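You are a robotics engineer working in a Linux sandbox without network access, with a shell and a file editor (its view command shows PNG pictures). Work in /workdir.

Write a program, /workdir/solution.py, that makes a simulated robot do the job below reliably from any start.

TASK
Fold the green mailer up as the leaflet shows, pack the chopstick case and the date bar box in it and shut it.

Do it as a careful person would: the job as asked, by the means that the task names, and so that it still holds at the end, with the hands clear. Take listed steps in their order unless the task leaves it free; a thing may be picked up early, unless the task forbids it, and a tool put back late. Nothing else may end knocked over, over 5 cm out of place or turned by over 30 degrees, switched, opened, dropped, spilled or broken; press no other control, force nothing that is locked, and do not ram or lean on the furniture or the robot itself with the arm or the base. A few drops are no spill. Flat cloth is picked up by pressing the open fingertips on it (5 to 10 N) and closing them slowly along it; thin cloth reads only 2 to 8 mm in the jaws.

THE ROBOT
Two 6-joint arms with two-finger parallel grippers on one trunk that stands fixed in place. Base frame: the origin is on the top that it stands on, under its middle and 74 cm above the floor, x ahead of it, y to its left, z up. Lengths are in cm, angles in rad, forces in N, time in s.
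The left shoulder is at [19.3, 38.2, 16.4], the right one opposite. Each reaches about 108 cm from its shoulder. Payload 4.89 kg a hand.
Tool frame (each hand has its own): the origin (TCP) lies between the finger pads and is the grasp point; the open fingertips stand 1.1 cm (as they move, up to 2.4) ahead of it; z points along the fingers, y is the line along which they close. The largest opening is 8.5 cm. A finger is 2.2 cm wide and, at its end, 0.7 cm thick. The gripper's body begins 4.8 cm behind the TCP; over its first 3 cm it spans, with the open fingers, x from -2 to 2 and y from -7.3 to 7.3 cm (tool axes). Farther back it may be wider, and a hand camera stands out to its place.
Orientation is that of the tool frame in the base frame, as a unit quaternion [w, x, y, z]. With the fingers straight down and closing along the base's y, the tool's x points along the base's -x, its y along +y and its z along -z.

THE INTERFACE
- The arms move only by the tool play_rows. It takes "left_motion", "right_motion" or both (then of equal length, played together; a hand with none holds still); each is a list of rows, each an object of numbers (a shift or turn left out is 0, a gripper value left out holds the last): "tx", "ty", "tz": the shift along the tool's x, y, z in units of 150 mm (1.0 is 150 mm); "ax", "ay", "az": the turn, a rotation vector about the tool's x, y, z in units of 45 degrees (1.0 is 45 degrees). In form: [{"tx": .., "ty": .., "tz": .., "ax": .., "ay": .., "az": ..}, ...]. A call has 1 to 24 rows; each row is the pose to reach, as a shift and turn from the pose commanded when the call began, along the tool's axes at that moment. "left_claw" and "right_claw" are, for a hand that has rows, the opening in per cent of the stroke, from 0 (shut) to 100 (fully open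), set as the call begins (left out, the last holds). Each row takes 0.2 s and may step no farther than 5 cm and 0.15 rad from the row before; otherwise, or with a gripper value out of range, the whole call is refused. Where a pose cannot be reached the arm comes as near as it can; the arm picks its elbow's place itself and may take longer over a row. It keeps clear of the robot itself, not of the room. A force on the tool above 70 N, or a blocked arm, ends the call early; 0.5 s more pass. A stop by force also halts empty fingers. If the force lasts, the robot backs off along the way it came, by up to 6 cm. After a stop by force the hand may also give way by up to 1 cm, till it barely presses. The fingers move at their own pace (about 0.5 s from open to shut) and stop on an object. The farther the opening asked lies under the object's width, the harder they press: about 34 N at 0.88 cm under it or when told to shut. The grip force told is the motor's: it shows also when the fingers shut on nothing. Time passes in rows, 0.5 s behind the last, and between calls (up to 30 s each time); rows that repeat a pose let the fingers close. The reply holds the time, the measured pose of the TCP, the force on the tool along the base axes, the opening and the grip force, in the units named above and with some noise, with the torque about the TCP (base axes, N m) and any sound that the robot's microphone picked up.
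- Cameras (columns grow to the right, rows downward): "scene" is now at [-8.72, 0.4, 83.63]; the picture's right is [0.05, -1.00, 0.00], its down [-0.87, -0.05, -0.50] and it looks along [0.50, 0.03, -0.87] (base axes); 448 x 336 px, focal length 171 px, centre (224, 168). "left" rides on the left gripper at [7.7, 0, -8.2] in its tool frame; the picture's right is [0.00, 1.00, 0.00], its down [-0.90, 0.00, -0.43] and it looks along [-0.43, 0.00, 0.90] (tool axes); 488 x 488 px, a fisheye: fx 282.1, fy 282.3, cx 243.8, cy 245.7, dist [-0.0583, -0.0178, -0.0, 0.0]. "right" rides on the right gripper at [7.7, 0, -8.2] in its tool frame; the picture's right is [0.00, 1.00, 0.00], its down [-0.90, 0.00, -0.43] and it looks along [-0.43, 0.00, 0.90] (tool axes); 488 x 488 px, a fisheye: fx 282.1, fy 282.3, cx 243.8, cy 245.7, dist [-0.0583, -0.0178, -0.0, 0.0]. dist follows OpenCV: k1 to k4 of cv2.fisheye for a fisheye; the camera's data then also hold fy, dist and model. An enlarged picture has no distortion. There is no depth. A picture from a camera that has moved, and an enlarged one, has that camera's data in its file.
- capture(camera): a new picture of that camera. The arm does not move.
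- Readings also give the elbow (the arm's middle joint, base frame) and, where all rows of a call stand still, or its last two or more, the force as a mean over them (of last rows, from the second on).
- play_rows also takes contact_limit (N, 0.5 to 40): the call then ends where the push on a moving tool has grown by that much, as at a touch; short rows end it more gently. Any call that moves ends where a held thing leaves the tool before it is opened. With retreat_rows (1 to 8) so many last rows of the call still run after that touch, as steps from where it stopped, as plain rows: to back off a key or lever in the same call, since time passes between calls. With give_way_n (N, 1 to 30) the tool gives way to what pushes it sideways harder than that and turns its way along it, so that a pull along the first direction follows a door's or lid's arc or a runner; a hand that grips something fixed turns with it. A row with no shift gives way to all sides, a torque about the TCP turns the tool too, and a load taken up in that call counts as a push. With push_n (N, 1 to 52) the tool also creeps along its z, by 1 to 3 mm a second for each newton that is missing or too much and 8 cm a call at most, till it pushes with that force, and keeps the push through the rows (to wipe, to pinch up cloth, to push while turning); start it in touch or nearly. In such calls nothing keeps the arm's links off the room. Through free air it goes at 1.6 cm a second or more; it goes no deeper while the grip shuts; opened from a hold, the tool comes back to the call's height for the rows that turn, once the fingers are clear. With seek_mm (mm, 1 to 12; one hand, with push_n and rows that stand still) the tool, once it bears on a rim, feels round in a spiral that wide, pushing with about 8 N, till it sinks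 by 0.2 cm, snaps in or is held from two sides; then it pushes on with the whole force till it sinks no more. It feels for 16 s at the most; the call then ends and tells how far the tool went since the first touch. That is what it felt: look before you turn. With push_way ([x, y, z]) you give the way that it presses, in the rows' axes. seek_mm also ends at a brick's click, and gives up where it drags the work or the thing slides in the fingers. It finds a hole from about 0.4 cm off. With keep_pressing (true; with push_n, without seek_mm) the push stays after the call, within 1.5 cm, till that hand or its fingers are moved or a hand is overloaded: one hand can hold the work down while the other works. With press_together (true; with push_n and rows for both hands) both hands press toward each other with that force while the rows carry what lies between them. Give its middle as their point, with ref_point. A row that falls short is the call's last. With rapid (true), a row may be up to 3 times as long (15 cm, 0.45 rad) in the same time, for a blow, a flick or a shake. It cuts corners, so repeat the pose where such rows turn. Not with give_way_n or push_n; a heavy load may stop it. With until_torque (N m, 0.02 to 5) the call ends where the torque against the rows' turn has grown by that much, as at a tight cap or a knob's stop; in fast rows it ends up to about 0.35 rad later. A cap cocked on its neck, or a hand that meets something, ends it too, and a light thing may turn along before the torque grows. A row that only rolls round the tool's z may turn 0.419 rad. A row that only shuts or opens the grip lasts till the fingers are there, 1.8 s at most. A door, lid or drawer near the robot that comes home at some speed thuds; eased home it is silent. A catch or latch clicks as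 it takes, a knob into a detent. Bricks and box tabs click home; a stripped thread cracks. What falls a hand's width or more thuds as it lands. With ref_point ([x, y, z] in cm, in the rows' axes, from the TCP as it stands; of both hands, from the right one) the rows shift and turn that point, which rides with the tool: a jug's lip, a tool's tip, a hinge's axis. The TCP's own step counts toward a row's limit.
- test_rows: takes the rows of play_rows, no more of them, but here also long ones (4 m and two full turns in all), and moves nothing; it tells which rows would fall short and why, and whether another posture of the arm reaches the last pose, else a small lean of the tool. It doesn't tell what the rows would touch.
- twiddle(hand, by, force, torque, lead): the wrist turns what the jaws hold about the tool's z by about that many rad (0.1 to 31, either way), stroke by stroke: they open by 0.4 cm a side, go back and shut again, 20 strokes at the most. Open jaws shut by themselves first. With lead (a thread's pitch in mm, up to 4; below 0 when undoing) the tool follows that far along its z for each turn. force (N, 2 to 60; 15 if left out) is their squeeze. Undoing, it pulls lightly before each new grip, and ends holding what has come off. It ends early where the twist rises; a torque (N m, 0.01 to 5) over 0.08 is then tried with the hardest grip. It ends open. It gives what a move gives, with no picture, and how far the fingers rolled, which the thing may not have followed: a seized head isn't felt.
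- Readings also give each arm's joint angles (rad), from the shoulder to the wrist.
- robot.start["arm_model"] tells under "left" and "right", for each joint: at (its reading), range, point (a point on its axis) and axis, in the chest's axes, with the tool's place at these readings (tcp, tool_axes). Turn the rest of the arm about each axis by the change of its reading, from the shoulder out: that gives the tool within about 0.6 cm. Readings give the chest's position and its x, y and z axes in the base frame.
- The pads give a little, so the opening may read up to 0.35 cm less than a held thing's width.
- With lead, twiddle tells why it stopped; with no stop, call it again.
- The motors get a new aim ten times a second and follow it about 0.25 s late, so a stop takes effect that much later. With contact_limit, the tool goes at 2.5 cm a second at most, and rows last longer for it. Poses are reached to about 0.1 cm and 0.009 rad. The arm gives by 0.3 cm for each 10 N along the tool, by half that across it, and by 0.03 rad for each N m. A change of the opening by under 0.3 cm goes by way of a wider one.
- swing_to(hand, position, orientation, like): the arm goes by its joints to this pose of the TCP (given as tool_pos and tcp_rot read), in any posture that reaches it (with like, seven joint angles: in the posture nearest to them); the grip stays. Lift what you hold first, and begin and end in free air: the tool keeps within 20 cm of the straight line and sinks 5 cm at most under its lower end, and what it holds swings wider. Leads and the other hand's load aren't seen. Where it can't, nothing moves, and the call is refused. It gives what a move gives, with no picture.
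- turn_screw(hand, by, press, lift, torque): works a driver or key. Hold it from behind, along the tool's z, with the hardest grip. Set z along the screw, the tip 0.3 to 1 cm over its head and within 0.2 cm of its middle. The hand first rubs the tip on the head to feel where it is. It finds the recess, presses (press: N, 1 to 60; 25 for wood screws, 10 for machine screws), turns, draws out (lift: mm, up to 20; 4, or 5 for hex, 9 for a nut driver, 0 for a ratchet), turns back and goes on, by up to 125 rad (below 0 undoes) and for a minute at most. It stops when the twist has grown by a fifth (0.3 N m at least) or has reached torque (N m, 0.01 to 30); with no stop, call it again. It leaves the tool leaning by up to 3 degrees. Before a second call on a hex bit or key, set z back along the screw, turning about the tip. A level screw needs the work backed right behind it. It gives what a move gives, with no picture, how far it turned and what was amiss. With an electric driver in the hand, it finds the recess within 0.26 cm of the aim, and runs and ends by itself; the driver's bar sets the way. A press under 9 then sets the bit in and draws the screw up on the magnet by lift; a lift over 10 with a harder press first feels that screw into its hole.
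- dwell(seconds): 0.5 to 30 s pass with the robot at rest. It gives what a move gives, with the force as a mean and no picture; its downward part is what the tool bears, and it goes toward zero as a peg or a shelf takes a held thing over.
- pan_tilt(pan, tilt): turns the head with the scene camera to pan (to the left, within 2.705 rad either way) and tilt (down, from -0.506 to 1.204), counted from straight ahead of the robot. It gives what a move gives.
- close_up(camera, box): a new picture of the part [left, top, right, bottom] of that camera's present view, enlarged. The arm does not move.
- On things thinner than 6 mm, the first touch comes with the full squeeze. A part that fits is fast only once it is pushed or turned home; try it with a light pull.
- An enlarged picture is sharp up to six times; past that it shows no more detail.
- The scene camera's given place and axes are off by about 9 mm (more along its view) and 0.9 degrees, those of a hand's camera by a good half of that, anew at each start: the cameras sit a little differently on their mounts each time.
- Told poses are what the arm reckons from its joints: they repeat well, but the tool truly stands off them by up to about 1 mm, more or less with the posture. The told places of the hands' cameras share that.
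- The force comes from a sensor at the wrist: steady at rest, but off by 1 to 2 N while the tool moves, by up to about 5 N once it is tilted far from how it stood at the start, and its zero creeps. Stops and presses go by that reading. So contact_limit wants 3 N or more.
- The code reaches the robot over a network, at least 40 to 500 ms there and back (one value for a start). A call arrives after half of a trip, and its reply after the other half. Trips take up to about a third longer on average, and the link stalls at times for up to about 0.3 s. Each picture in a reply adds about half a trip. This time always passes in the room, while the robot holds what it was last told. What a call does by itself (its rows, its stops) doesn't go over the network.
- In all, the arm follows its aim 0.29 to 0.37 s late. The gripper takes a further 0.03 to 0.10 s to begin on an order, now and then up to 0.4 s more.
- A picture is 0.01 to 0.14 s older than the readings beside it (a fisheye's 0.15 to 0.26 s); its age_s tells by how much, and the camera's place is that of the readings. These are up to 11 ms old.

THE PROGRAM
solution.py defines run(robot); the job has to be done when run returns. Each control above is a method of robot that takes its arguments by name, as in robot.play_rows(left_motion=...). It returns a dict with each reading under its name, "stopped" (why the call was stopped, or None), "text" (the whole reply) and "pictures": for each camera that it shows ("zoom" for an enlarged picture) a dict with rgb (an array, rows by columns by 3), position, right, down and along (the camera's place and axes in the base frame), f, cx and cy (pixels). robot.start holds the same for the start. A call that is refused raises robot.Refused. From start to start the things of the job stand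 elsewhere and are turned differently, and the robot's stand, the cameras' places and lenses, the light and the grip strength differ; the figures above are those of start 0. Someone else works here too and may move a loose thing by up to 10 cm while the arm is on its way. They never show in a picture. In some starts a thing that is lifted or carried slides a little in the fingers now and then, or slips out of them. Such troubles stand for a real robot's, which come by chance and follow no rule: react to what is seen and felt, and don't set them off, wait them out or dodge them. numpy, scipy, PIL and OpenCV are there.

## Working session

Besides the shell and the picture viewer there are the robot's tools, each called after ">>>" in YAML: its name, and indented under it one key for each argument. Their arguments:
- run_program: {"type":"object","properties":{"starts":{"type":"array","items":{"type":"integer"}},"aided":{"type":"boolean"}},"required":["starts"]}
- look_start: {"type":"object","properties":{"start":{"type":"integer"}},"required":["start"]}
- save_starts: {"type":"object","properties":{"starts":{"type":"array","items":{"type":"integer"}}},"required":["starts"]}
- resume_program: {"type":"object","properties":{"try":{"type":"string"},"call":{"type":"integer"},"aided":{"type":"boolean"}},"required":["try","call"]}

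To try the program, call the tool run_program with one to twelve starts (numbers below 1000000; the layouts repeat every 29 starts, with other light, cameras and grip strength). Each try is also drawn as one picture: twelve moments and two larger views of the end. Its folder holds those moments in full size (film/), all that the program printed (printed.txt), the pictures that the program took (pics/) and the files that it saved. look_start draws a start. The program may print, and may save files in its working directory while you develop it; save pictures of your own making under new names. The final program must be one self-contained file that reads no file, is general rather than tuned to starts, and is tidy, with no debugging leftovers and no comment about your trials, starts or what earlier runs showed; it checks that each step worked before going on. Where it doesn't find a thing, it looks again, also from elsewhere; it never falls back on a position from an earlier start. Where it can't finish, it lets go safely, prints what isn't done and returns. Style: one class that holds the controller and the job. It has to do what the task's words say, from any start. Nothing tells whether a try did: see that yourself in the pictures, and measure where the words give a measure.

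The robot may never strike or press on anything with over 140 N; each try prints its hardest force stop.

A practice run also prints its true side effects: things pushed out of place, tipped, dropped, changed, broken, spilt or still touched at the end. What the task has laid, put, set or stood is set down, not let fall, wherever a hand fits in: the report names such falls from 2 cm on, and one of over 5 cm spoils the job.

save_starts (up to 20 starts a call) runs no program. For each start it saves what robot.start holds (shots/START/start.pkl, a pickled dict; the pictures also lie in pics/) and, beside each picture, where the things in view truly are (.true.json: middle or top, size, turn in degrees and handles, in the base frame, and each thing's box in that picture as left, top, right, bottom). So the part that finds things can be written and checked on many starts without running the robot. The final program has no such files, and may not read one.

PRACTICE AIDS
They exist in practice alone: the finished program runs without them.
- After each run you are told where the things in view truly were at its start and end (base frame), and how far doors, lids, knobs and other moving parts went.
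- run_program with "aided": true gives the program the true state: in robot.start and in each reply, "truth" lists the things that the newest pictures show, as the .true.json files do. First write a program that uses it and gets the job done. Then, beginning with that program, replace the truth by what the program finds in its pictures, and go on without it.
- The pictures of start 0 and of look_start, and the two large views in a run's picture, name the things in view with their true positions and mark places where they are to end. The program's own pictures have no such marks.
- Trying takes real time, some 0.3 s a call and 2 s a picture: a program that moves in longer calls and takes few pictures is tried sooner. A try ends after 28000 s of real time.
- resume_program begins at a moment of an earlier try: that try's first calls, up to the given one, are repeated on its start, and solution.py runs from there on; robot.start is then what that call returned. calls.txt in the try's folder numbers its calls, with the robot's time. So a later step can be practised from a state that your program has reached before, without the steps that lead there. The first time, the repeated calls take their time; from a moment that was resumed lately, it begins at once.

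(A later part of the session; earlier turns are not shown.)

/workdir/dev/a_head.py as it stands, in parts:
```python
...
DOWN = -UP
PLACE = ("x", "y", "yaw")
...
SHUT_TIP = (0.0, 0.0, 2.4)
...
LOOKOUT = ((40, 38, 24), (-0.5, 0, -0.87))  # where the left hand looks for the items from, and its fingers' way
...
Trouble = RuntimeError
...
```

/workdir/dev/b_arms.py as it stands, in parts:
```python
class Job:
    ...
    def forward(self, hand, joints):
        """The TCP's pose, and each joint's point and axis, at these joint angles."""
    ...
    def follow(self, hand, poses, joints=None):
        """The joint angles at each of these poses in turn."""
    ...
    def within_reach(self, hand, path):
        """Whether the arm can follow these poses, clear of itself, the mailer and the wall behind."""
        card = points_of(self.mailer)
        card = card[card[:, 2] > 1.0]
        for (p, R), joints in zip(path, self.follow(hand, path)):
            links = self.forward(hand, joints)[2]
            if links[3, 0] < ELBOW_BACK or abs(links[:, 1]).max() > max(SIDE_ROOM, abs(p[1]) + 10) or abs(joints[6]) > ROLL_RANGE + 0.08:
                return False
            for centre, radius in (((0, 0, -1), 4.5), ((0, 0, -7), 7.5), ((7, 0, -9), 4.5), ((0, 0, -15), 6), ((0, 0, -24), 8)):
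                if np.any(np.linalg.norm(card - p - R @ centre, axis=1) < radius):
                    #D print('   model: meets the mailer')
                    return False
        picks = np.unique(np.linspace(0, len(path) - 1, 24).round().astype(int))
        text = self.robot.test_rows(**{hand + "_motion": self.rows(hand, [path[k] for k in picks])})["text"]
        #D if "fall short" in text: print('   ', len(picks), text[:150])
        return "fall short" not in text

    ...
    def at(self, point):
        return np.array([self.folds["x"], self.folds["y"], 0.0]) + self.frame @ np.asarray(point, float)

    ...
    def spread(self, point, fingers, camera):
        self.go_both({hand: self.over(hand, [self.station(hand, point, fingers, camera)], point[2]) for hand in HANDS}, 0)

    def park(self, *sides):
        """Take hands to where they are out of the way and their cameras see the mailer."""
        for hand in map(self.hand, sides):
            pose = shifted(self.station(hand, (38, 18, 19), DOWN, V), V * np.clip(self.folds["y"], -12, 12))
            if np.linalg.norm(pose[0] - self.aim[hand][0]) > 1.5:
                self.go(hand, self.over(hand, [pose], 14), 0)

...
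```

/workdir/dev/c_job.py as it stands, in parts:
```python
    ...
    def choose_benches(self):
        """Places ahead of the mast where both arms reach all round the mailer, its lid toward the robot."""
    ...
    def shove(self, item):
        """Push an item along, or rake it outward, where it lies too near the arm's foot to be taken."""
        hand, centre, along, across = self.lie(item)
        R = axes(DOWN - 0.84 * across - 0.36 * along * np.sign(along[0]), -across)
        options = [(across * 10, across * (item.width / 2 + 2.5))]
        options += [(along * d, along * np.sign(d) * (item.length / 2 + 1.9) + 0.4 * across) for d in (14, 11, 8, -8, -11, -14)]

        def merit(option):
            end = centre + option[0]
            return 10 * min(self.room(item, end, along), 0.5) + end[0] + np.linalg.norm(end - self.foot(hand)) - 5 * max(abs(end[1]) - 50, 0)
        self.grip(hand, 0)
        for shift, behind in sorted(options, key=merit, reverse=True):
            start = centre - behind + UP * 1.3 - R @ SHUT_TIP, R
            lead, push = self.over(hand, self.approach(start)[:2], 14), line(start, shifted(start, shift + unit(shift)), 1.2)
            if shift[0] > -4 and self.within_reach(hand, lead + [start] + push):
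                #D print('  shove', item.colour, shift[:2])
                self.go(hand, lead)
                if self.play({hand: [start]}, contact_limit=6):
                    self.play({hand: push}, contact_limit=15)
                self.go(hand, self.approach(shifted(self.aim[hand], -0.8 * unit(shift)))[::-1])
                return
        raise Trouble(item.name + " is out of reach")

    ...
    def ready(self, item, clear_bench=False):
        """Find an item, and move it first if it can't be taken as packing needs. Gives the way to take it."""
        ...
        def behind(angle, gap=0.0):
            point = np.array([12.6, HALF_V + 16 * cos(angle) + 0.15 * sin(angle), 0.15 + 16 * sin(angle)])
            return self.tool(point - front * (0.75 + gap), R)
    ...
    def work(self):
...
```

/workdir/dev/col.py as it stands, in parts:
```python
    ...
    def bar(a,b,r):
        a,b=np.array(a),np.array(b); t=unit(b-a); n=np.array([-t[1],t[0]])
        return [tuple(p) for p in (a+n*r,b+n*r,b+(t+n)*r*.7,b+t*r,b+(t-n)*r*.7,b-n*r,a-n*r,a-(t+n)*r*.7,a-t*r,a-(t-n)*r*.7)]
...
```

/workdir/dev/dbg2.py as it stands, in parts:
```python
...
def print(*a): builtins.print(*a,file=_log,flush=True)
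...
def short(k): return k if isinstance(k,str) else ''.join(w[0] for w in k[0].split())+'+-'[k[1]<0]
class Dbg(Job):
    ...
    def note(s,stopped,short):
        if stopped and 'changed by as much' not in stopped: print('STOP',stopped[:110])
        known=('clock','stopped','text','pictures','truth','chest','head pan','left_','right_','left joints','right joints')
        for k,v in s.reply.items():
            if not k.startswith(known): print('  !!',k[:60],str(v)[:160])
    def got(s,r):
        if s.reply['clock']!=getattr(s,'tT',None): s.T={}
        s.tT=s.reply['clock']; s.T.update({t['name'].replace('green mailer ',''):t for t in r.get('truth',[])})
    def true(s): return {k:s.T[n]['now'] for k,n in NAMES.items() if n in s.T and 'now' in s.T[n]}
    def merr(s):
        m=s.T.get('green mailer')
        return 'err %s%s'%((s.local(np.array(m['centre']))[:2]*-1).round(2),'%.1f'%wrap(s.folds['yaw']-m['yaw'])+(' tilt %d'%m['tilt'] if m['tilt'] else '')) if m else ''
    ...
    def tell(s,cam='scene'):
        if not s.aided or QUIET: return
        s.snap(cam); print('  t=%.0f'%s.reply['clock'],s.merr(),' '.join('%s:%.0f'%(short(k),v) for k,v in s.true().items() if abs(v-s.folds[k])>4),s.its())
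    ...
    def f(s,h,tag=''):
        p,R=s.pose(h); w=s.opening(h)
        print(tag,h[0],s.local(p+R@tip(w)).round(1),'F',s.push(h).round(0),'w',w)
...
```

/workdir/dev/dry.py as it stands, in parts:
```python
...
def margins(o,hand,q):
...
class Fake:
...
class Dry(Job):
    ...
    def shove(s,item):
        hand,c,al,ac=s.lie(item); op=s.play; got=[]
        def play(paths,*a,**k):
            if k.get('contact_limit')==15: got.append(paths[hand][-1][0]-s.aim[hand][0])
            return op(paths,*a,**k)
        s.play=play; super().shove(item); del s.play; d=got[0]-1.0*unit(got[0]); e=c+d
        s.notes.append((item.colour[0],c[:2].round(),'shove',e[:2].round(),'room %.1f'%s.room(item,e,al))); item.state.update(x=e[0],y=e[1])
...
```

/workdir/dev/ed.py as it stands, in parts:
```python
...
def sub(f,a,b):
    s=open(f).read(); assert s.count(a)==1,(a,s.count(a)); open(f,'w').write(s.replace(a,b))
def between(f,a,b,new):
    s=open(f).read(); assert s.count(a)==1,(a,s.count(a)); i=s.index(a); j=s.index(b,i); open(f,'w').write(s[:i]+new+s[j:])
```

```bash
cd /workdir && cat dev/dbg2.py; echo ------; cat dev/dry.py; echo ------; cat dev/mk.sh dev/build.py dev/ed.py dev/last.sh; echo -----; cat tmp/d8.py tmp/dall.sh tmp/l1.py tmp/full.txt
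```

```text
import os, builtins, pickle, traceback
np.set_printoptions(precision=2,suppress=True,linewidth=220)
_log=open('log.txt','w')
def print(*a): builtins.print(*a,file=_log,flush=True)
START=int(os.getcwd().split('start')[-1].split('_')[0]) if 'start' in os.getcwd() else -1
NAMES={'front':'front wall','back':'back wall','lid':'lid','flap':'tuck flap'}
for _s,_n in ((1,'right'),(-1,'left')):
    for _k,_v in (('front ear','front ear'),('back ear','back ear'),('wing','lid wing'),('outer','outer wall'),('top','wall top'),('inner','inner wall')): NAMES[_k,_s]=_n+' '+_v
def short(k): return k if isinstance(k,str) else ''.join(w[0] for w in k[0].split())+'+-'[k[1]<0]
class Dbg(Job):
    aided=False; keep=True
    def __init__(s,robot,resume=None):
        s.aided='truth' in robot.start
        if resume:
            robot.start.update(robot.dwell(seconds=0.5)); robot.start.setdefault('pictures',{'scene':None}); robot.start['pictures'].setdefault('scene',None); robot.start['arm_model']=resume['model']
        super().__init__(robot); s.T={}; s.n=0; s.calls=0
        if resume:
            s.mounts=resume['mounts']; s.folds.update(resume['folds']); s.table_front=resume['front']; s.head=s.snap('scene'); s.bar.state.update(resume['bar']); s.case.state.update(resume['case'])
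    def save(s,tag):
        s.wait(0.5); print('SAVE',tag,'t=%.1f'%s.reply['clock'])
        open('state_%s.txt'%tag,'w').write(repr(dict(model=s.model,mounts={k:float(v) for k,v in s.mounts.items()},folds={k:float(v) for k,v in s.folds.items()},front=float(s.table_front),bar={k:float(v) for k,v in s.bar.state.items()},case={k:float(v) for k,v in s.case.state.items()})))
    def note(s,stopped,short):
        if stopped and 'changed by as much' not in stopped: print('STOP',stopped[:110])
        known=('clock','stopped','text','pictures','truth','chest','head pan','left_','right_','left joints','right joints')
        for k,v in s.reply.items():
            if not k.startswith(known): print('  !!',k[:60],str(v)[:160])
    def got(s,r):
        if s.reply['clock']!=getattr(s,'tT',None): s.T={}
        s.tT=s.reply['clock']; s.T.update({t['name'].replace('green mailer ',''):t for t in r.get('truth',[])})
    def true(s): return {k:s.T[n]['now'] for k,n in NAMES.items() if n in s.T and 'now' in s.T[n]}
    def merr(s):
        m=s.T.get('green mailer')
        return 'err %s%s'%((s.local(np.array(m['centre']))[:2]*-1).round(2),'%.1f'%wrap(s.folds['yaw']-m['yaw'])+(' tilt %d'%m['tilt'] if m['tilt'] else '')) if m else ''
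    def its(s): return ' '.join('%s %s %d%s'%(n[0],s.local(np.array(t['centre'])).round(1),wrap(t['yaw']-s.folds['yaw'],180),' tilt%d'%t['tilt'] if t.get('tilt') else '') for n,t in s.T.items() if n in ('chopstick case','date bar box') and np.abs(s.local(np.array(t['centre'])))[0]<14)
    def tell(s,cam='scene'):
        if not s.aided or QUIET: return
        s.snap(cam); print('  t=%.0f'%s.reply['clock'],s.merr(),' '.join('%s:%.0f'%(short(k),v) for k,v in s.true().items() if abs(v-s.folds[k])>4),s.its())
    def dump(s,kind,**d):
        s.n+=1
        if s.keep:
            d['views']=[{k:v for k,v in x.items() if k!='shades'} for x in d['views']]
            pickle.dump(dict(d,mounts=s.mounts,T=s.T,folds=dict(s.folds)),open('%s%02d.pkl'%(kind,s.n),'wb'))
    def looked(s,views,believed,creases,agreed,lost):
        s.dump('look',views=views,believed=dict(believed),creases=creases); tr=s.true()
        print('LOOK%d t=%.0f'%(s.n,s.reply['clock']),'%.1f %.1f %.1f'%tuple(s.folds[k] for k in PLACE),s.merr(),'ag %.2f'%agreed,'LOST'*lost,s.counts[-3:],' '.join('%s:%.0f/%s'%(short(k),s.folds[k],'%.0f'%tr[k] if k in tr else '') for k in NAMES if k in creases or abs(tr.get(k,s.folds[k])-s.folds[k])>5),s.its())
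    def found(s,item,views,tag):
        s.dump('item',views=views,item=item.name,state=dict(item.state)); t=s.T.get(item.name[4:]); st=item.state
        print('ITEM%d t=%.0f'%(s.n,s.reply['clock']),item.colour,tag,'%.1f %.1f %.0f'%(st['x'],st['y'],st['yaw']),'err %.2f %.2f %.1f'%(st['x']-t['centre'][0],st['y']-t['centre'][1],wrap(st['yaw']-t['yaw'],180)) if t else '',s.counts)
    def f(s,h,tag=''):
        p,R=s.pose(h); w=s.opening(h)
        print(tag,h[0],s.local(p+R@tip(w)).round(1),'F',s.push(h).round(0),'w',w)
QUIET=False
def run(robot):
    b=Dbg(robot,RESUME)
    try: main(b,robot); print('END t=%.0f'%b.reply['clock'])
    except Exception as e:
        print('FAILED',repr(e),[f.name+':%d'%f.lineno for f in traceback.extract_tb(e.__traceback__)][1:]); b.f('left'); b.f('right'); b.tell()
RESUME=None
------
import pickle, inspect, json, sys, numpy as np
sys.path.insert(0,'/workdir/dev'); import build
exec(build.final())
np.set_printoptions(precision=1,suppress=True,linewidth=200)
LEAF=False
def seg(X,a,c):
    t=np.clip((X-a)@(c-a)/((c-a)@(c-a)),0,1); return np.linalg.norm(X-a-t[:,None]*(c-a),axis=1).min()
def margins(o,hand,q):
    k=1 if hand=='left' else -1
    p,R,pts,ax=o.forward(hand,q)
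    L=lambda a,b:np.linspace(a,b,8); sh=pts[1]; c=np.array([6,42*k,sh[2]]); el=pts[3]; el2=el+(sh-c)-((el-c)@ax[1])*ax[1]; foot=np.array([6,42*k,0.]); grip=L(pts[6],p-R[:,2]*5); cam=p+R@[7.7,0,-9]
    m=min(seg(L(pts[5],pts[6]),sh,el2)-14.2,seg(grip,c,sh)-12.5,seg(cam[None],c,sh)-10.1,seg(grip,foot,foot+[0,0,8])-17,seg(pts[4][None],foot,foot+[0,0,18])-14.4)
    cn=pts[6]-R[:,2]*((pts[6]-pts[5])@R[:,2]); e=lambda a,b,d:a+unit(a-b)*d
    X=np.vstack([L(pts[3],pts[4]),L(e(pts[4],pts[5],2),pts[5]),L(e(pts[5],cn,2.5),cn),L(e(cn,pts[6],2.5),pts[6]),L(pts[6],p),cam])
    A=np.vstack([X,el2]); o.big=getattr(o,'big',{}); o.big[hand]=np.vstack([L(foot,c),L(c,e(sh,c,1.5)),L(sh,el2),L(e(el2,el,1.5),el)])
    H=np.array([[0,0,2.4],[1.1,0,2.4],[-1.1,0,2.4],[2,7,-5],[-2,7,-5],[2,-7,-5],[-2,-7,-5],[10,2,-6],[10,-2,-6],[10,0,-11],[-5.5,0,-7],[-5.5,0,-13]])@R.T+p
    def board(P): # distance to the leaflet's face
        a,c=np.array([44.5,0.]),np.array([63.5,26.5]); Q=P[:,::2]; t=np.clip((Q-a)@(c-a)/((c-a)@(c-a)),0,1); d=Q-a-t[:,None]*(c-a)
        return np.minimum(np.linalg.norm(d,axis=1)*np.where((d[:,0]>0)&(t<1),-1,1),69-P[:,0])
    LL=np.r_[board(H),board(X[:-9])-6,board(X[-9:-3])-4.5]; lf=LL.min(); o.part=(int(LL.argmin())-12,np.vstack([H,X])[LL.argmin()].round())
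    return dict(leaf=lf if LEAF else 99,m=m,elx=min(el[0],el2[0]),y=-(A[:,1]*k).max(),x=-A[:,0].max(),z=np.vstack([pts[4:],cam+[0,0,3]])[:,2].min(),q6=175-abs(np.degrees(q[6])),mast=np.linalg.norm(X[:,:2],axis=1).min()),X
class Fake:
    class Refused(Exception): pass
    def __init__(s,k):
        s.start=pickle.load(open(f'/workdir/shots/{k}/start.pkl','rb')); s.o=Job(s.start and s); s.cmd=dict(s.o.aim); s.q={h:np.array(s.start[h+'_joint angles']) for h in HANDS}
        s.w={h:8.5 for h in HANDS}; s.t=0; s.log={}; s.X={h:margins(s.o,h,s.q[h])[1] for h in HANDS}
    def rep(s):
        r={'clock':s.t,'stopped':None,'text':'every row is in reach'}
        for h in HANDS:
            x,y,z,w=Rotation.from_matrix(s.cmd[h][1]).as_quat()
            r.update({h+'_tool_pos':s.cmd[h][0],h+'_tcp_rot':[w,x,y,z],h+'_contact_force':[0,0,0],h+'_ft_torque':[0,0,0],h+'_gripper_width':s.w[h],h+'_joint angles':s.q[h]})
        return r
    def dwell(s,seconds): s.t+=seconds+.5; return s.rep()
    def play_rows(s,**a):
        names=[f.function for f in inspect.stack(0)][::-1]; i=max([0]+[j for j,n in enumerate(names) if n in ('main','work','erect','fill','shut')]); tag=names[i+1]
        if not s.log or not list(s.log)[-1].endswith(':'+tag): s.log[f'{len(s.log)}:{tag}']={}
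        D=s.log[list(s.log)[-1]]; c0=dict(s.cmd); n=0
        for h in HANDS:
            if h+'_claw' in a: s.w[h]=a[h+'_claw']*.085
        for j in range(24):
            for h in HANDS:
                rows=a.get(h+'_motion') or []
                if j>=len(rows): continue
                n=j+1; r=rows[j]; p,R=c0[h]
                s.cmd[h]=(p+R@np.array([r['tx'],r['ty'],r['tz']])*15,R@Rotation.from_rotvec(np.array([r['ax'],r['ay'],r['az']])*np.pi/4).as_matrix())
                s.q[h]=s.o.follow(h,[s.cmd[h]],s.q[h])[0]; M,s.X[h]=margins(s.o,h,s.q[h])
                M['miss']=-np.linalg.norm(s.o.forward(h,s.q[h])[0]-s.cmd[h][0]); dd=np.linalg.norm(s.X['left'][:,None]-s.X['right'][None],axis=2); M['other']=dd.min(); oh=HANDS[h=='left']; dist=lambda a,b:np.linalg.norm(a[:,None]-b[None],axis=2).min(); M['arm']=min(dist(s.X[h],s.o.big[oh]),dist(s.o.big[h],s.X[oh])); M['wrist']=min(dd[:32].min(),dd[:,:32].min())
                if M['leaf']<min(D.get(h[0]+'.leaf',9),2): s.why=getattr(s,'why',{}); s.why[list(s.log)[-1],h[0]]=(round(M['leaf'],1),s.o.part,[f.lineno for f in inspect.stack(0)][::-1][i+1:i+3],s.cmd[h][0].round())
                for k,v in M.items(): D[h[0]+'.'+k]=min(D.get(h[0]+'.'+k,1e9),v)
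        s.t+=.2*n+.7; return s.rep()
    LIM=dict(leaf=2,m=1.5,elx=-17,y=-58,x=-62,z=7,q6=5,mast=11,miss=-.2,other=8.5,wrist=9,arm=12.5)
    def report(s,full=False):
        for n,D in s.log.items():
            bad=' '.join('%s %.1f'%(k,v) for k,v in D.items() if full or v<s.LIM[k[2:]])
            if bad: print('  ',n,bad)
        print('   t',round(s.t))
    def test_rows(s,**a):
        (k,rows),=a.items(); h=k[:-7]; p,R=s.cmd[h]; q=s.q[h]; last=s.cmd[h]
        for r in rows:
            pose=(p+R@np.array([r['tx'],r['ty'],r['tz']])*15,R@Rotation.from_rotvec(np.array([r['ax'],r['ay'],r['az']])*np.pi/4).as_matrix())
            q=s.o.follow(h,line(last,pose),q)[-1]; last=pose; M=margins(s.o,h,q)[0]
            if np.linalg.norm(margins(s.o,h,q)[1][:,None]-np.vstack([s.X[HANDS[h=='left']],s.o.big[HANDS[h=='left']]])[None],axis=2).min()<11 or M['m']<0 or M['mast']<9.5 or np.degrees(q[3])>163.5 or np.linalg.norm(s.o.forward(h,q)[0]-pose[0])>.3: return {'text':'fall short'}
        return {'text':'ok'}
    def pan_tilt(s,**a): return s.rep()
def truth(k):
    T={}
    for f in (f'/workdir/shots/{k}/pics/000_{c}.true.json' for c in ('scene','left','right')): T.update({t['name']:t for t in json.load(open(f))['things']})
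    return T
class Dry(Job):
    def __init__(s,r,k):
        super().__init__(r); s.T=truth(k)
        for th,n in ((s.mailer,'green mailer'),(s.bar,'date bar box'),(s.case,'chopstick case')):
            if n in s.T: th.state.update(zip(PLACE,(*s.T[n]['centre'][:2],s.T[n]['yaw'])))
        s.table_front=points_of(s.mailer)[:,0].max(); s.notes=[]
    def must(s,ok,what):
        if not ok and 'out of reach' in what: raise Trouble(what)
    def survey(s):
        for p,camera in (((42,36,26),V),((26,14,22),U),((32,13,22),-U),((30,12,22),V)): s.spread(p,DOWN,camera)
    def find(s,item): s.spread(*LOOKOUT,-U)
    def look(s,*a,**k): return 0
    def push(s,h): return np.array([0,0,50.])
    def snap(s,c): return None
    def fit(s,*a): return 1
    def holds(s,*a): return True
    def shove(s,item):
        hand,c,al,ac=s.lie(item); op=s.play; got=[]
        def play(paths,*a,**k):
            if k.get('contact_limit')==15: got.append(paths[hand][-1][0]-s.aim[hand][0])
            return op(paths,*a,**k)
        s.play=play; super().shove(item); del s.play; d=got[0]-1.0*unit(got[0]); e=c+d
        s.notes.append((item.colour[0],c[:2].round(),'shove',e[:2].round(),'room %.1f'%s.room(item,e,al))); item.state.update(x=e[0],y=e[1])
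    def move_aside(s,item,style):
        s.notes.append((item.colour[0],np.array([item.state[k] for k in PLACE]).round(),style[1:])); super().move_aside(item,style); s.notes.append(int(item.state['y']))
------
cd /workdir; python3 dev/build.py debug; date +%T
import re,sys,ast
src=''.join(open('/workdir/dev/'+f).read() for f in ('a_head.py','b_arms.py','c_job.py'))
def final(): return re.sub(r'(?m)^ *#D .*\n','',src)
def debug(): return re.sub(r'(?m)^( *)#D ',r'\1',src)
if __name__=='__main__':
    out=final() if sys.argv[1]=='final' else debug()+open('/workdir/dev/dbg2.py').read()+sys.stdin.read()
    ast.parse(out); open('/workdir/solution.py','w').write(out); print(len(out.splitlines()),'lines')
A,B,C='/workdir/dev/a_head.py','/workdir/dev/b_arms.py','/workdir/dev/c_job.py'
def sub(f,a,b):
    s=open(f).read(); assert s.count(a)==1,(a,s.count(a)); open(f,'w').write(s.replace(a,b))
def between(f,a,b,new):
    s=open(f).read(); assert s.count(a)==1,(a,s.count(a)); i=s.index(a); j=s.index(b,i); open(f,'w').write(s[:i]+new+s[j:])
cd /workdir; date +%T; for D in $(ls -d runs/*/ | tail -${1:-1}); do echo $D; f=$(find $D -name log.txt); grep -v "^STOP stopped in row.*left the tool" $f | sed -e 's/: /:/g' -e "s/'//g" -e 's/, /,/g' -e 's/  */ /g' -e 's/\[ /[/g' -e 's/ \]/]/g' | cut -c1-${2:-200}; tail -1 $D/calls.txt; done
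-----
exec(open('dev/dry.py').read())
for k in map(int,sys.argv[1:]):
    r=Fake(k); b=Dry(r,k)
    try: b.work()
    except Trouble as e: print('FAIL',e)
    print(k,b.notes); r.report()
cd /workdir; python3 tmp/d8.py 0 1 2 3 4 5 6 7 8 9 10 11 12 > tmp/o1.txt 2>&1 & python3 tmp/d8.py 13 14 16 17 18 19 20 21 22 24 26 27 28 > tmp/o2.txt 2>&1; wait; cat tmp/o1.txt tmp/o2.txt | grep -v -E "raise_back|fold_front|tuck_ears|raise_side|fold_flap|fold_wings|3[0-9]:park|tuck_flap|   t |survey" | sed -e 's/array//g' -e 's/  */ /g'
exec(open('dev/dry.py').read())
LEAF=True; BENCH=(float(sys.argv[1]),0.,90.)
Dry.push=lambda s,h: np.zeros(3) if inspect.stack(0)[1].function!='roll_side' else np.array([0,0,50.])
r=Fake(4); b=Dry(r,4); b.table_front=float(sys.argv[2])
b.work(); r.report()
src=build.final().split('\n')
for k,v in r.why.items(): print(k,v[0],v[1],v[3],src[v[2][0]-1].strip()[:60],'|',src[v[2][1]-1].strip()[:50])
def main(b,robot):
    b.survey()
    for item in (b.bar,b.case): b.ready(item,True)
    b.park(1,-1); b.look(); b.save('a'); b.erect(); b.save('b'); b.fill(); b.save('c'); b.shut()
```

```bash
cd /workdir && python3 - <<'EOF'
exec(open('dev/ed.py').read())
D='/workdir/dev/dbg2.py'
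between(D,"        if resume:\n            s.mounts=resume","    def note(s",'''        s.resume=resume; s.k=0; s.upto=99
        if resume:
            s.mounts=resume['mounts']; s.folds.update(resume['folds']); s.head=s.snap('scene'); s.bar.state.update(resume['bar']); s.case.state.update(resume['case'])
            s.far_edge=resume['front']; s.bench,s.flap_bench,s.wing_bench,s.lid_bench=resume['benches']; s.k=resume['k']; s.bar.side,s.case.side=resume['sides']
    def survey(s):
        if not s.resume: super().survey(); s.save()
    def steps(s): return list(super().steps())[s.k:s.upto]
    def do(s,action,wanted):
        super().do(action,wanted); s.k+=1; s.save()
    def save(s):
        fl=lambda d:{k:float(v) for k,v in d.items()}
        print('-- %d done t=%.1f'%(s.k,s.reply['clock']))
        open('state_%d.txt'%s.k,'w').write(repr(dict(model=s.model,mounts=fl(s.mounts),folds=fl(s.folds),front=float(s.far_edge),bar=fl(s.bar.state),case=fl(s.case.state),k=s.k,sides=(s.bar.side,s.case.side),
            benches=[tuple(map(float,b)) for b in (s.bench,s.flap_bench,s.wing_bench,s.lid_bench)])))
    def glanced(s,agreed,moved):
        if agreed<0.8 or moved>0.5: print('GLANCE t=%.0f ag %.2f moved %.1f'%(s.reply['clock'],agreed,moved),s.merr(),s.counts,' '.join('%s:%.0f/%.0f'%(short(k),s.folds[k],v) for k,v in s.true().items() if abs(v-s.folds[k])>7))
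    def troubled(s,e):
        print('TROUBLE t=%.0f'%s.reply['clock'],[f.name+':%d'%f.lineno for f in traceback.extract_tb(e.__traceback__)][1:]); s.f('left'); s.f('right'); s.tell()
''')
sub(D,"        if s.keep:\n","        if s.keep:\n")
s=open('dev/b_arms.py').read()
s=s.replace("""                    #D print('   model: meets the mailer')\n""","").replace("""        #D if "fall short" in text: print('   ', len(picks), text[:150])\n""","")
open('dev/b_arms.py','w').write(s)
Y='/workdir/dev/dry.py'
sub(Y,"('main','work','erect','fill','shut')","('main','work','do','fold_walls')")
between(Y,"        s.table_front=points_of","    def shove(s",'''        s.notes=[]
    def must(s,ok,what):
        if not ok and ('out of reach' in what or 'be taken' in what): raise Trouble(what)
    def survey(s):
        for p,camera in (((42,30,26),V),((26,14,22),U),((32,13,22),-U),((30,12,22),V)): s.spread(p,DOWN,camera)
        s.choose_benches()
    def find(s,item): s.spread(*LOOKOUT,-U)
    def look(s,*a,**k): return 0
    def glance(s): pass
    def check_loads(s): pass
    def push(s,h): return np.zeros(3) if inspect.stack(0)[1].function!='roll_side' else np.array([0,0,50.])
    def snap(s,c): return None
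    def fit(s,*a): return 1
    def search(s,item,*a):
        item.state.update(zip(PLACE,(*s.at((0,-.5 if item is s.bar else -2,0))[:2],s.folds['yaw']))); return 1
    def do(s,action,wanted): action(); s.park(1,-1)
''')
EOF
cat > tmp/full.txt <<'EOF'
def main(b,robot): b.work()
EOF
time python3 tmp/d8.py 4
```

```text
4 [('r', array([ 24., -32.,  32.]), (25, 0)), -35]
   5:fold_back l.elx -21.5 l.y -60.9
   8:tuck_ears l.m 1.3
   10:tuck_ears r.m 1.3
   24:fold_flap r.x -63.8
   26:fold_wings l.elx -21.6 l.x -65.2 r.elx -21.6 r.x -65.2
   27:park l.x -65.2 r.x -65.2
   28:tuck_flap l.elx -21.6
   29:park l.elx -20.8
   t 665
real	0m4.240s
user	0m4.280s
sys	0m0.068s
```

```bash
cd /workdir && cat > tmp/dall.sh <<'EOF'
cd /workdir; python3 tmp/d8.py 0 1 2 3 4 5 6 7 8 9 10 11 12 > tmp/o1.txt 2>&1 & python3 tmp/d8.py 13 14 16 17 18 19 20 21 22 24 26 27 28 > tmp/o2.txt 2>&1; wait; cat tmp/o1.txt tmp/o2.txt | grep -v -E "fold_back l.elx -21.. l.y -60..$|tuck_ears ..m 1..$|fold_flap r.x -6...$|fold_wings l.elx -2... l.x -6... r.elx -2... r.x -6...$|2[0-9]:park l.x|2[0-9]:park l.elx -2...$|tuck_flap l.elx -2...$|   t " | sed -e 's/array//g' -e 's/  */ /g'
EOF
time bash tmp/dall.sh
```

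```text
0 [('y', ([19., 34.]), 'shove', ([29., 43.]), 'room 8.4'), ('r', ([ 20., -37., 145.]), (40, 1)), -35]
 0:survey l.y -71.0
1 [('y', ([ 6., 19., 151.]), (25, 0)), 35]
2 [('y', ([ 9., 27.]), 'shove', ([22., 32.]), 'room 8.3'), ('y', ([22., 32., 23.]), (25, 1)), 35]
 0:survey r.y -62.8
 22:pack r.m 1.0
3 [('y', ([16., 28., -5.]), (40, 1)), 35, ('r', ([ 22., -38., 79.]), (25, 1)), -35]
4 [('r', ([ 24., -32., 32.]), (25, 0)), -35]
5 [('y', ([ 16., 26., 117.]), (25, 0)), 35, ('r', ([ 20., -44., -30.]), (25, 1)), -46]
 0:survey r.y -66.3
6 [('y', ([ 17., 28., -34.]), (25, 0)), 35]
 0:survey r.y -65.3
7 [('y', ([ 2., 28.]), 'shove', ([16., 29.]), 'room 8.7'), ('y', ([16., 29., 3.]), (40, 1)), 35, ('r', ([ 27., -37., 98.]), (25, 1)), -35]
 1:clear_bench l.m 0.8 r.m 1.5
8 [('y', ([ 19., 30., -35.]), (25, 0)), 35, ('r', ([ 23., -41., 131.]), (25, 1)), -40]
 0:survey r.y -70.0
9 [('r', ([ 8., -23., -163.]), (25, 1)), -35]
 0:survey l.y -91.3
 3:fetch l.elx -19.1
10 [('y', ([24., 44., 54.]), (25, 1)), 40, ('r', ([ 6., -21., -78.]), (25, 0)), -35]
 0:survey l.y -87.3
 1:clear_bench r.mast 9.6
11 [('y', ([20., 36.]), 'shove', ([29., 47.]), 'room 21.1')]
 0:survey r.y -61.9
 1:clear_bench l.m 1.2
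 20:pack_bar l.y -58.2
12 [('r', ([ 4., -28.]), 'shove', ([ 17., -31.]), 'room 5.9'), ('r', ([ 17., -31., 166.]), (40, 1)), -35]
 0:survey l.y -84.6
 1:clear_bench r.m 0.7
13 [('y', ([ 5., 26.]), 'shove', ([17., 33.]), 'room 2.1'), ('y', ([17., 33., 28.]), (50, 1)), 35]
 0:survey l.y -62.7
 1:clear_bench l.m 0.6
14 [('y', ([ 19., 31., -180.]), (25, 1)), 35]
 0:survey r.y -75.3
 22:pack r.y -63.3
16 [('r', ([ 14., -29.]), 'shove', ([ 25., -37.]), 'room 6.5')]
 0:survey r.y -59.6
 22:pack r.m 1.4
Stopped because the chopstick case is out of reach. Not done: clear the bench; fold up the front and the back wall; fold in two ears; fold in two ears; crease a side wall; roll a side wall over its ears; crease a side wall; roll a side wall over its ears; pack the date bar box; pack the chopstick case; fold the flap; fold in the wings; shut the lid.
17 [('y', ([ 3., 21., -24.]), (25, 0)), 35]
 0:survey r.y -66.9
 1:clear_bench l.m 1.1
 2:clear l.x -62.3 r.x -62.3
18 [('y', ([ 14., 24., 177.]), (25, 1)), 35]
 0:survey r.y -77.9
 22:pack r.y -61.4
19 [('y', ([ 6., 26.]), 'shove', ([20., 31.]), 'room -1.6'), ('y', ([ 20., 31., -160.]), (40, 1)), 40, ('r', ([ 22., -34., 121.]), (50, 1)), -35]
 0:survey l.y -63.5
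 1:clear_bench r.y -60.7
20 [('y', ([20., 39., 98.]), (40, 1)), 40, ('r', ([ 1., -23., -142.]), (25, 1)), -35]
 0:survey l.y -74.3
 1:clear_bench l.m 1.0
 3:fetch l.elx -18.0
21 [('r', ([ 4., -21., -32.]), (12, 1)), -35]
 0:survey l.y -76.5
 1:clear_bench r.y -58.4
22 [('y', ([14., 26., 20.]), (50, 1)), 35]
 1:clear_bench l.m 0.8
24 [('r', ([ 18., -32., -108.]), (25, 0)), -35]
 0:survey l.y -81.5
 1:clear_bench r.m 1.1 r.elx -17.1
26 [('y', ([32., 34., 55.]), (25, 0)), 35, ('r', ([ 20., -33.]), 'shove', ([ 26., -45.]), 'room 13.9')]
27 [('y', ([ 1., 20., 26.]), (12, 1)), 35]
 1:clear_bench l.y -59.1
28 [('y', ([22., 37., 86.]), (40, 1)), 35]
 1:clear_bench l.m 1.4
real	1m0.508s
user	1m56.228s
sys	0m0.308s
```

```bash
cd /workdir && cat > tmp/d9.py <<'EOF'
exec(open('dev/dry.py').read())
k=int(sys.argv[1]); r=Fake(k); b=Dry(r,k); b.survey()
print(b.case.state, b.bar.state, [b.folds[k] for k in PLACE])
ow=b.within_reach
def w(hand,path):
    res=ow(hand,path)
    why=[]
    qs=b.follow(hand,path)
    for (p,R),q in zip(path,qs):
        M,_=margins(b,hand,q); links=b.forward(hand,q)[2]
        why.append((M['m'],links[3,0],abs(links[:,1]).max(),abs(np.degrees(q[6])),np.degrees(q[3]),M['mast']))
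    why=np.array(why)
    print(res,inspect.stack(0)[1].function,path[-1][0],'m',why[:,0].min().round(1),why[:,0].argmin(),len(path),'elx',why[:,1].min().round(1),'y',why[:,2].max().round(1),'q6',why[:,3].max().round(),'q3',why[:,4].max().round())
    return res
b.within_reach=w
try: b.ready(b.bar,True); print('bar done'); b.ready(b.case,True)
except Trouble as e: print(e)
print(b.notes)
EOF
python3 tmp/d9.py 17
```

```text
{'x': 18.8, 'y': -42.3, 'yaw': 93.0, 'z': 0.0, 'body': 0.0, 'flip': 1.0} {'x': 3.2, 'y': 21.0, 'yaw': -24.0, 'z': 0.0, 'body': 0.0, 'flip': 1.0} [28.4, -8.7, 64.0]
True plan [ 4.1 21.4  2.7] m 0.2 14 15 elx -7.6 y 54.0 q6 18.0 q3 155.0
True plan [29.1 35.2  2.7] m 8.2 8 9 elx -5.9 y 47.9 q6 11.0 q3 144.0
bar done
False plan [ 18.1 -43.3   2.9] m -8.4 17 18 elx -8.6 y 53.0 q6 26.0 q3 163.0
False plan [ 17.9 -41.3   2.9] m -8.9 17 18 elx -32.7 y 48.0 q6 109.0 q3 171.0
False plan [ 18.3 -47.    2.9] m -7.7 15 18 elx -6.6 y 54.9 q6 21.0 q3 161.0
False plan [ 17.8 -37.5   2.9] m -6.8 17 18 elx -26.7 y 47.8 q6 90.0 q3 168.0
False plan [ 18.2 -46.6   2.8] m -8.9 15 18 elx -10.2 y 52.0 q6 30.0 q3 164.0
False plan [ 17.8 -38.    2.8] m -9.4 17 18 elx -31.5 y 48.2 q6 122.0 q3 168.0
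False plan [ 18.3 -47.6   2.8] m -4.5 17 18 elx -3.5 y 60.5 q6 15.0 q3 156.0
False plan [ 17.7 -37.    2.8] m -2.9 18 19 elx -11.1 y 49.4 q6 72.0 q3 163.0
False plan [ 18.3 -47.8   2.6] m -2.1 17 18 elx -1.8 y 64.5 q6 11.0 q3 152.0
False plan [ 17.7 -36.7   2.6] m -2.3 19 20 elx -6.3 y 47.2 q6 60.0 q3 158.0
False shove [ 27.1 -42.5   3.1] m -3.5 9 20 elx -3.9 y 55.8 q6 49.0 q3 154.0
False shove [ 19.9 -43.    3.1] m -0.1 13 17 elx -3.6 y 53.7 q6 44.0 q3 150.0
False shove [ 20.1 -46.    3.1] m -0.1 13 19 elx -3.6 y 55.5 q6 48.0 q3 150.0
False shove [ 19.6 -36.8   3.1] m -0.1 19 23 elx 1.1 y 61.8 q6 54.0 q3 150.0
False shove [ 19.8 -39.8   3.1] m -0.1 19 20 elx 1.9 y 61.8 q6 54.0 q3 150.0
False shove [ 19.9 -42.8   3.1] m 0.2 17 18 elx 2.9 y 61.8 q6 54.0 q3 149.0
False shove [ 20.2 -49.    3.1] m -0.1 13 22 elx -3.6 y 57.4 q6 51.0 q3 150.0
the chopstick case is out of reach
[('y', array([  3.,  21., -24.]), (25, 0)), 35]
```

```bash
cd /workdir && ls runs | tail -5; grep -v "fall short" runs/041_start17*/*/log.txt 2>/dev/null | head -40 || true; find runs/041_start17* -name log.txt | head
```

```text
040_start4
041_start17
041_start18
041_start19
041_start7
runs/041_start17/log.txt
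```

```bash
cd /workdir && grep -v "fall short" runs/041_start17/log.txt | cut -c1-130 | head -40
```

```text
LOOK1 t=19 28.4 -8.7 64.0 err [-0.06  0.02]-0.0 ag 1.00  [(186, 0), (237, 0), (330, 0)]  
ITEM2 t=25 yellow find 1.39 0.80 3.0 21.0 155 err -0.21 0.02 -0.6 [(46, 0), (24, 6), (17, 0)]
  plan the date bar box left [ 0.91 -0.42 -0.  ] 25 0
ITEM3 t=32 yellow hover 0.87 3.2 20.9 156 err 0.01 -0.12 -0.0 [(27, 4)]
gripped l [15.6 35.6  0.8] F [1. 0. 3.] w 4.6
set l [39.6 18.6  0.8] F [ 0. -0.  1.] w 4.6
ITEM4 t=49 yellow find 0.97 0.96 28.9 35.0 0 err 0.01 -0.03 0.1 [(24, 1), (49, 0), (0, 0)]
  plan the date bar box left [1. 0. 0.] 25 0
ITEM5 t=54 red find 0.58 1.00 18.6 -42.3 93 err -0.19 -0.02 -0.2 [(0, 0), (0, 0), (42, 0)]
  shove the chopstick case [ 0.39 -7.99 -0.  ]
shoved r [-34.8  -5.7   1.4] F [-1. -1.  0.] w 0.0
ITEM6 t=74 red find 0.60 1.00 18.8 -51.1 91 err -0.12 -0.15 -0.2 [(0, 0), (0, 0), (42, 0)]
  shove the chopstick case [-0.15 11.    0.  ]
shoved r [-39.6  -8.1   1.3] F [-2. -0.  1.] w 0.0
ITEM7 t=96 red find 0.81 1.00 18.0 -40.0 95 err -0.18 -0.12 -0.2 [(0, 0), (0, 0), (42, 0)]
  shove the chopstick case [ 0.67 -7.97 -0.  ]
shoved r [-33.   -4.1   1.4] F [-1. -0.  1.] w 0.0
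ITEM8 t=116 red find 0.67 1.00 18.6 -48.6 93 err -0.15 -0.13 -0.0 [(0, 0), (0, 0), (44, 0)]
  shove the chopstick case [-0.42  7.99  0.  ]
shoved r [-40.2  -8.3   1.3] F [-2.  0.  0.] w 0.0
ITEM9 t=137 red find 0.76 1.00 17.8 -40.6 95 err -0.10 -0.10 -0.6 [(0, 0), (0, 0), (42, 0)]
  shove the chopstick case [ 0.76 -7.96 -0.  ]
shoved r [-33.5  -4.2   1.4] F [-1.  0.  1.] w 0.0
ITEM10 t=157 red find 0.80 1.00 18.4 -49.2 93 err -0.12 -0.12 0.4 [(0, 0), (0, 0), (43, 0)]
  shove the chopstick case [-0.48  7.99  0.  ]
shoved r [-40.8  -8.4   1.3] F [-2. -1.  1.] w 0.0
FAILED RuntimeError('the chopstick case could not be taken') ['main:1210', 'ready:711']
 l [46.6 11.2 21.9] F [0. 1. 2.] w 0.0
 r [-37.8 -16.3   6.4] F [-1.  1.  1.] w 0.0
  t=175 err [-0.06  0.02]-0.0  
```

```bash
cd /workdir && python3 - <<'EOF'
exec(open('dev/ed.py').read())
sub(C,'''        options = [(across * 10, across * (item.width / 2 + 2.5))]
''','''        options = [(across * 10, across * (item.width / 2 + 2.5) - along * end * (item.length / 2 - 2.2)) for end in (0, 1, -1)]
''')
sub(C,"#D print('  shove', item.colour, shift[:2])","#D print('  shove', item.colour, shift[:2], behind[:2])")
Y='/workdir/dev/dry.py'
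sub(Y,"got.append(paths[hand][-1][0]-s.aim[hand][0])","got.extend([paths[hand][-1][0]-s.aim[hand][0],s.aim[hand][0]+s.aim[hand][1]@SHUT_TIP-c])")
sub(Y,"e=c+d\n","e=c+d\n        if abs(d@ac)>5 and abs(got[1]@al)>2: e=c+ac*2; item.state['yaw']+=35*np.sign(np.cross(got[1],d)[2])\n")
EOF
python3 tmp/d9.py 17 | tail -22
```

```text
bar done
False plan [ 18.1 -43.3   2.9] m -8.4 17 18 elx -8.6 y 53.0 q6 26.0 q3 163.0
False plan [ 17.9 -41.3   2.9] m -8.9 17 18 elx -32.7 y 48.0 q6 109.0 q3 171.0
False plan [ 18.3 -47.    2.9] m -7.7 15 18 elx -6.6 y 54.9 q6 21.0 q3 161.0
False plan [ 17.8 -37.5   2.9] m -6.8 17 18 elx -26.7 y 47.8 q6 90.0 q3 168.0
False plan [ 18.2 -46.6   2.8] m -8.9 15 18 elx -10.2 y 52.0 q6 30.0 q3 164.0
False plan [ 17.8 -38.    2.8] m -9.4 17 18 elx -31.5 y 48.2 q6 122.0 q3 168.0
False plan [ 18.3 -47.6   2.8] m -4.5 17 18 elx -3.5 y 60.5 q6 15.0 q3 156.0
False plan [ 17.7 -37.    2.8] m -2.9 18 19 elx -11.1 y 49.4 q6 72.0 q3 163.0
False plan [ 18.3 -47.8   2.6] m -2.1 17 18 elx -1.8 y 64.5 q6 11.0 q3 152.0
False plan [ 17.7 -36.7   2.6] m -2.3 19 20 elx -6.3 y 47.2 q6 60.0 q3 158.0
False shove [ 27.1 -42.5   3.1] m -3.5 9 20 elx -3.9 y 55.8 q6 49.0 q3 154.0
False shove [ 27.4 -47.3   3.1] m -1.7 9 20 elx -0.6 y 59.1 q6 55.0 q3 152.0
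False shove [ 26.9 -37.7   3.1] m -3.7 9 20 elx -6.9 y 52.5 q6 42.0 q3 155.0
False shove [ 19.9 -43.    3.1] m -0.1 13 17 elx -3.6 y 53.7 q6 44.0 q3 150.0
False shove [ 20.1 -46.    3.1] m -0.1 13 19 elx -3.6 y 55.5 q6 48.0 q3 150.0
False shove [ 19.6 -36.8   3.1] m -0.1 19 23 elx 1.1 y 61.8 q6 54.0 q3 150.0
False shove [ 19.8 -39.8   3.1] m -0.1 19 20 elx 1.9 y 61.8 q6 54.0 q3 150.0
False shove [ 19.9 -42.8   3.1] m 0.2 17 18 elx 2.9 y 61.8 q6 54.0 q3 149.0
False shove [ 20.2 -49.    3.1] m -0.1 13 22 elx -3.6 y 57.4 q6 51.0 q3 150.0
the chopstick case is out of reach
[('y', array([  3.,  21., -24.]), (25, 0)), 35]
```

```bash
cd /workdir && sed -i "s/or M\['m'\]<0 or/or M['m']<-.15 or/" dev/dry.py && python3 tmp/d9.py 17 | tail -32 | grep -v "False plan"; python3 tmp/d8.py 0 2 7 11 12 13 16 19 26 | grep "^[0-9]" | sed -e 's/array//g' -e 's/  */ /g'
```

```text
{'x': 18.8, 'y': -42.3, 'yaw': 93.0, 'z': 0.0, 'body': 0.0, 'flip': 1.0} {'x': 3.2, 'y': 21.0, 'yaw': -24.0, 'z': 0.0, 'body': 0.0, 'flip': 1.0} [28.4, -8.7, 64.0]
True plan [ 4.1 21.4  2.7] m 0.2 14 15 elx -7.6 y 54.0 q6 18.0 q3 155.0
True plan [29.1 35.2  2.7] m 8.2 8 9 elx -5.9 y 47.9 q6 11.0 q3 144.0
bar done
False shove [ 27.1 -42.5   3.1] m -3.5 9 20 elx -3.9 y 55.8 q6 49.0 q3 154.0
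False shove [ 27.4 -47.3   3.1] m -1.7 9 20 elx -0.6 y 59.1 q6 55.0 q3 152.0
False shove [ 26.9 -37.7   3.1] m -3.7 9 20 elx -6.9 y 52.5 q6 42.0 q3 155.0
True shove [ 19.9 -43.    3.1] m -0.1 13 17 elx -3.6 y 53.7 q6 44.0 q3 150.0
False shove [ 27.5 -50.5   3.1] m 0.1 10 21 elx 1.4 y 61.3 q6 59.0 q3 150.0
True shove [ 27.8 -55.3   3.1] m 3.5 10 21 elx 3.6 y 64.7 q6 63.0 q3 146.0
True plan [ 21.1 -50.6   2.9] m 0.8 12 13 elx -2.9 y 58.9 q6 14.0 q3 153.0
[('y', array([  3.,  21., -24.]), (25, 0)), 35, ('r', array([ 19., -42.]), 'shove', array([ 19., -50.]), 'room 10.0'), ('r', array([ 19., -50.]), 'shove', array([ 21., -50.]), 'room 10.0')]
0 [('y', ([19., 34.]), 'shove', ([29., 43.]), 'room 8.4'), ('r', ([ 20., -37., 145.]), (40, 1)), -35]
2 [('y', ([ 9., 27.]), 'shove', ([22., 32.]), 'room 8.3'), ('y', ([22., 32., 23.]), (25, 1)), 35]
7 [('y', ([ 2., 28.]), 'shove', ([16., 29.]), 'room 8.7'), ('y', ([16., 29., 3.]), (40, 1)), 35, ('r', ([ 27., -37., 98.]), (25, 1)), -35]
11 [('y', ([ 20., 36., -131.]), (50, 1)), 35]
12 [('r', ([ 4., -28.]), 'shove', ([ 17., -31.]), 'room 5.9'), ('r', ([ 17., -31., 166.]), (40, 1)), -35]
13 [('y', ([ 5., 26.]), 'shove', ([17., 33.]), 'room 2.1'), ('y', ([17., 33., 28.]), (50, 1)), 35]
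16 [('r', ([ 14., -29.]), 'shove', ([ 25., -37.]), 'room 6.5')]
19 [('y', ([ 6., 26.]), 'shove', ([20., 31.]), 'room -1.6'), ('y', ([ 20., 31., -160.]), (40, 1)), 40, ('r', ([ 22., -34., 121.]), (50, 1)), -35]
26 [('y', ([32., 34., 55.]), (25, 0)), 35, ('r', ([ 20., -33.]), 'shove', ([ 21., -32.]), 'room 3.5'), ('r', ([ 21., -32., -26.]), (25, 1)), -35]
```

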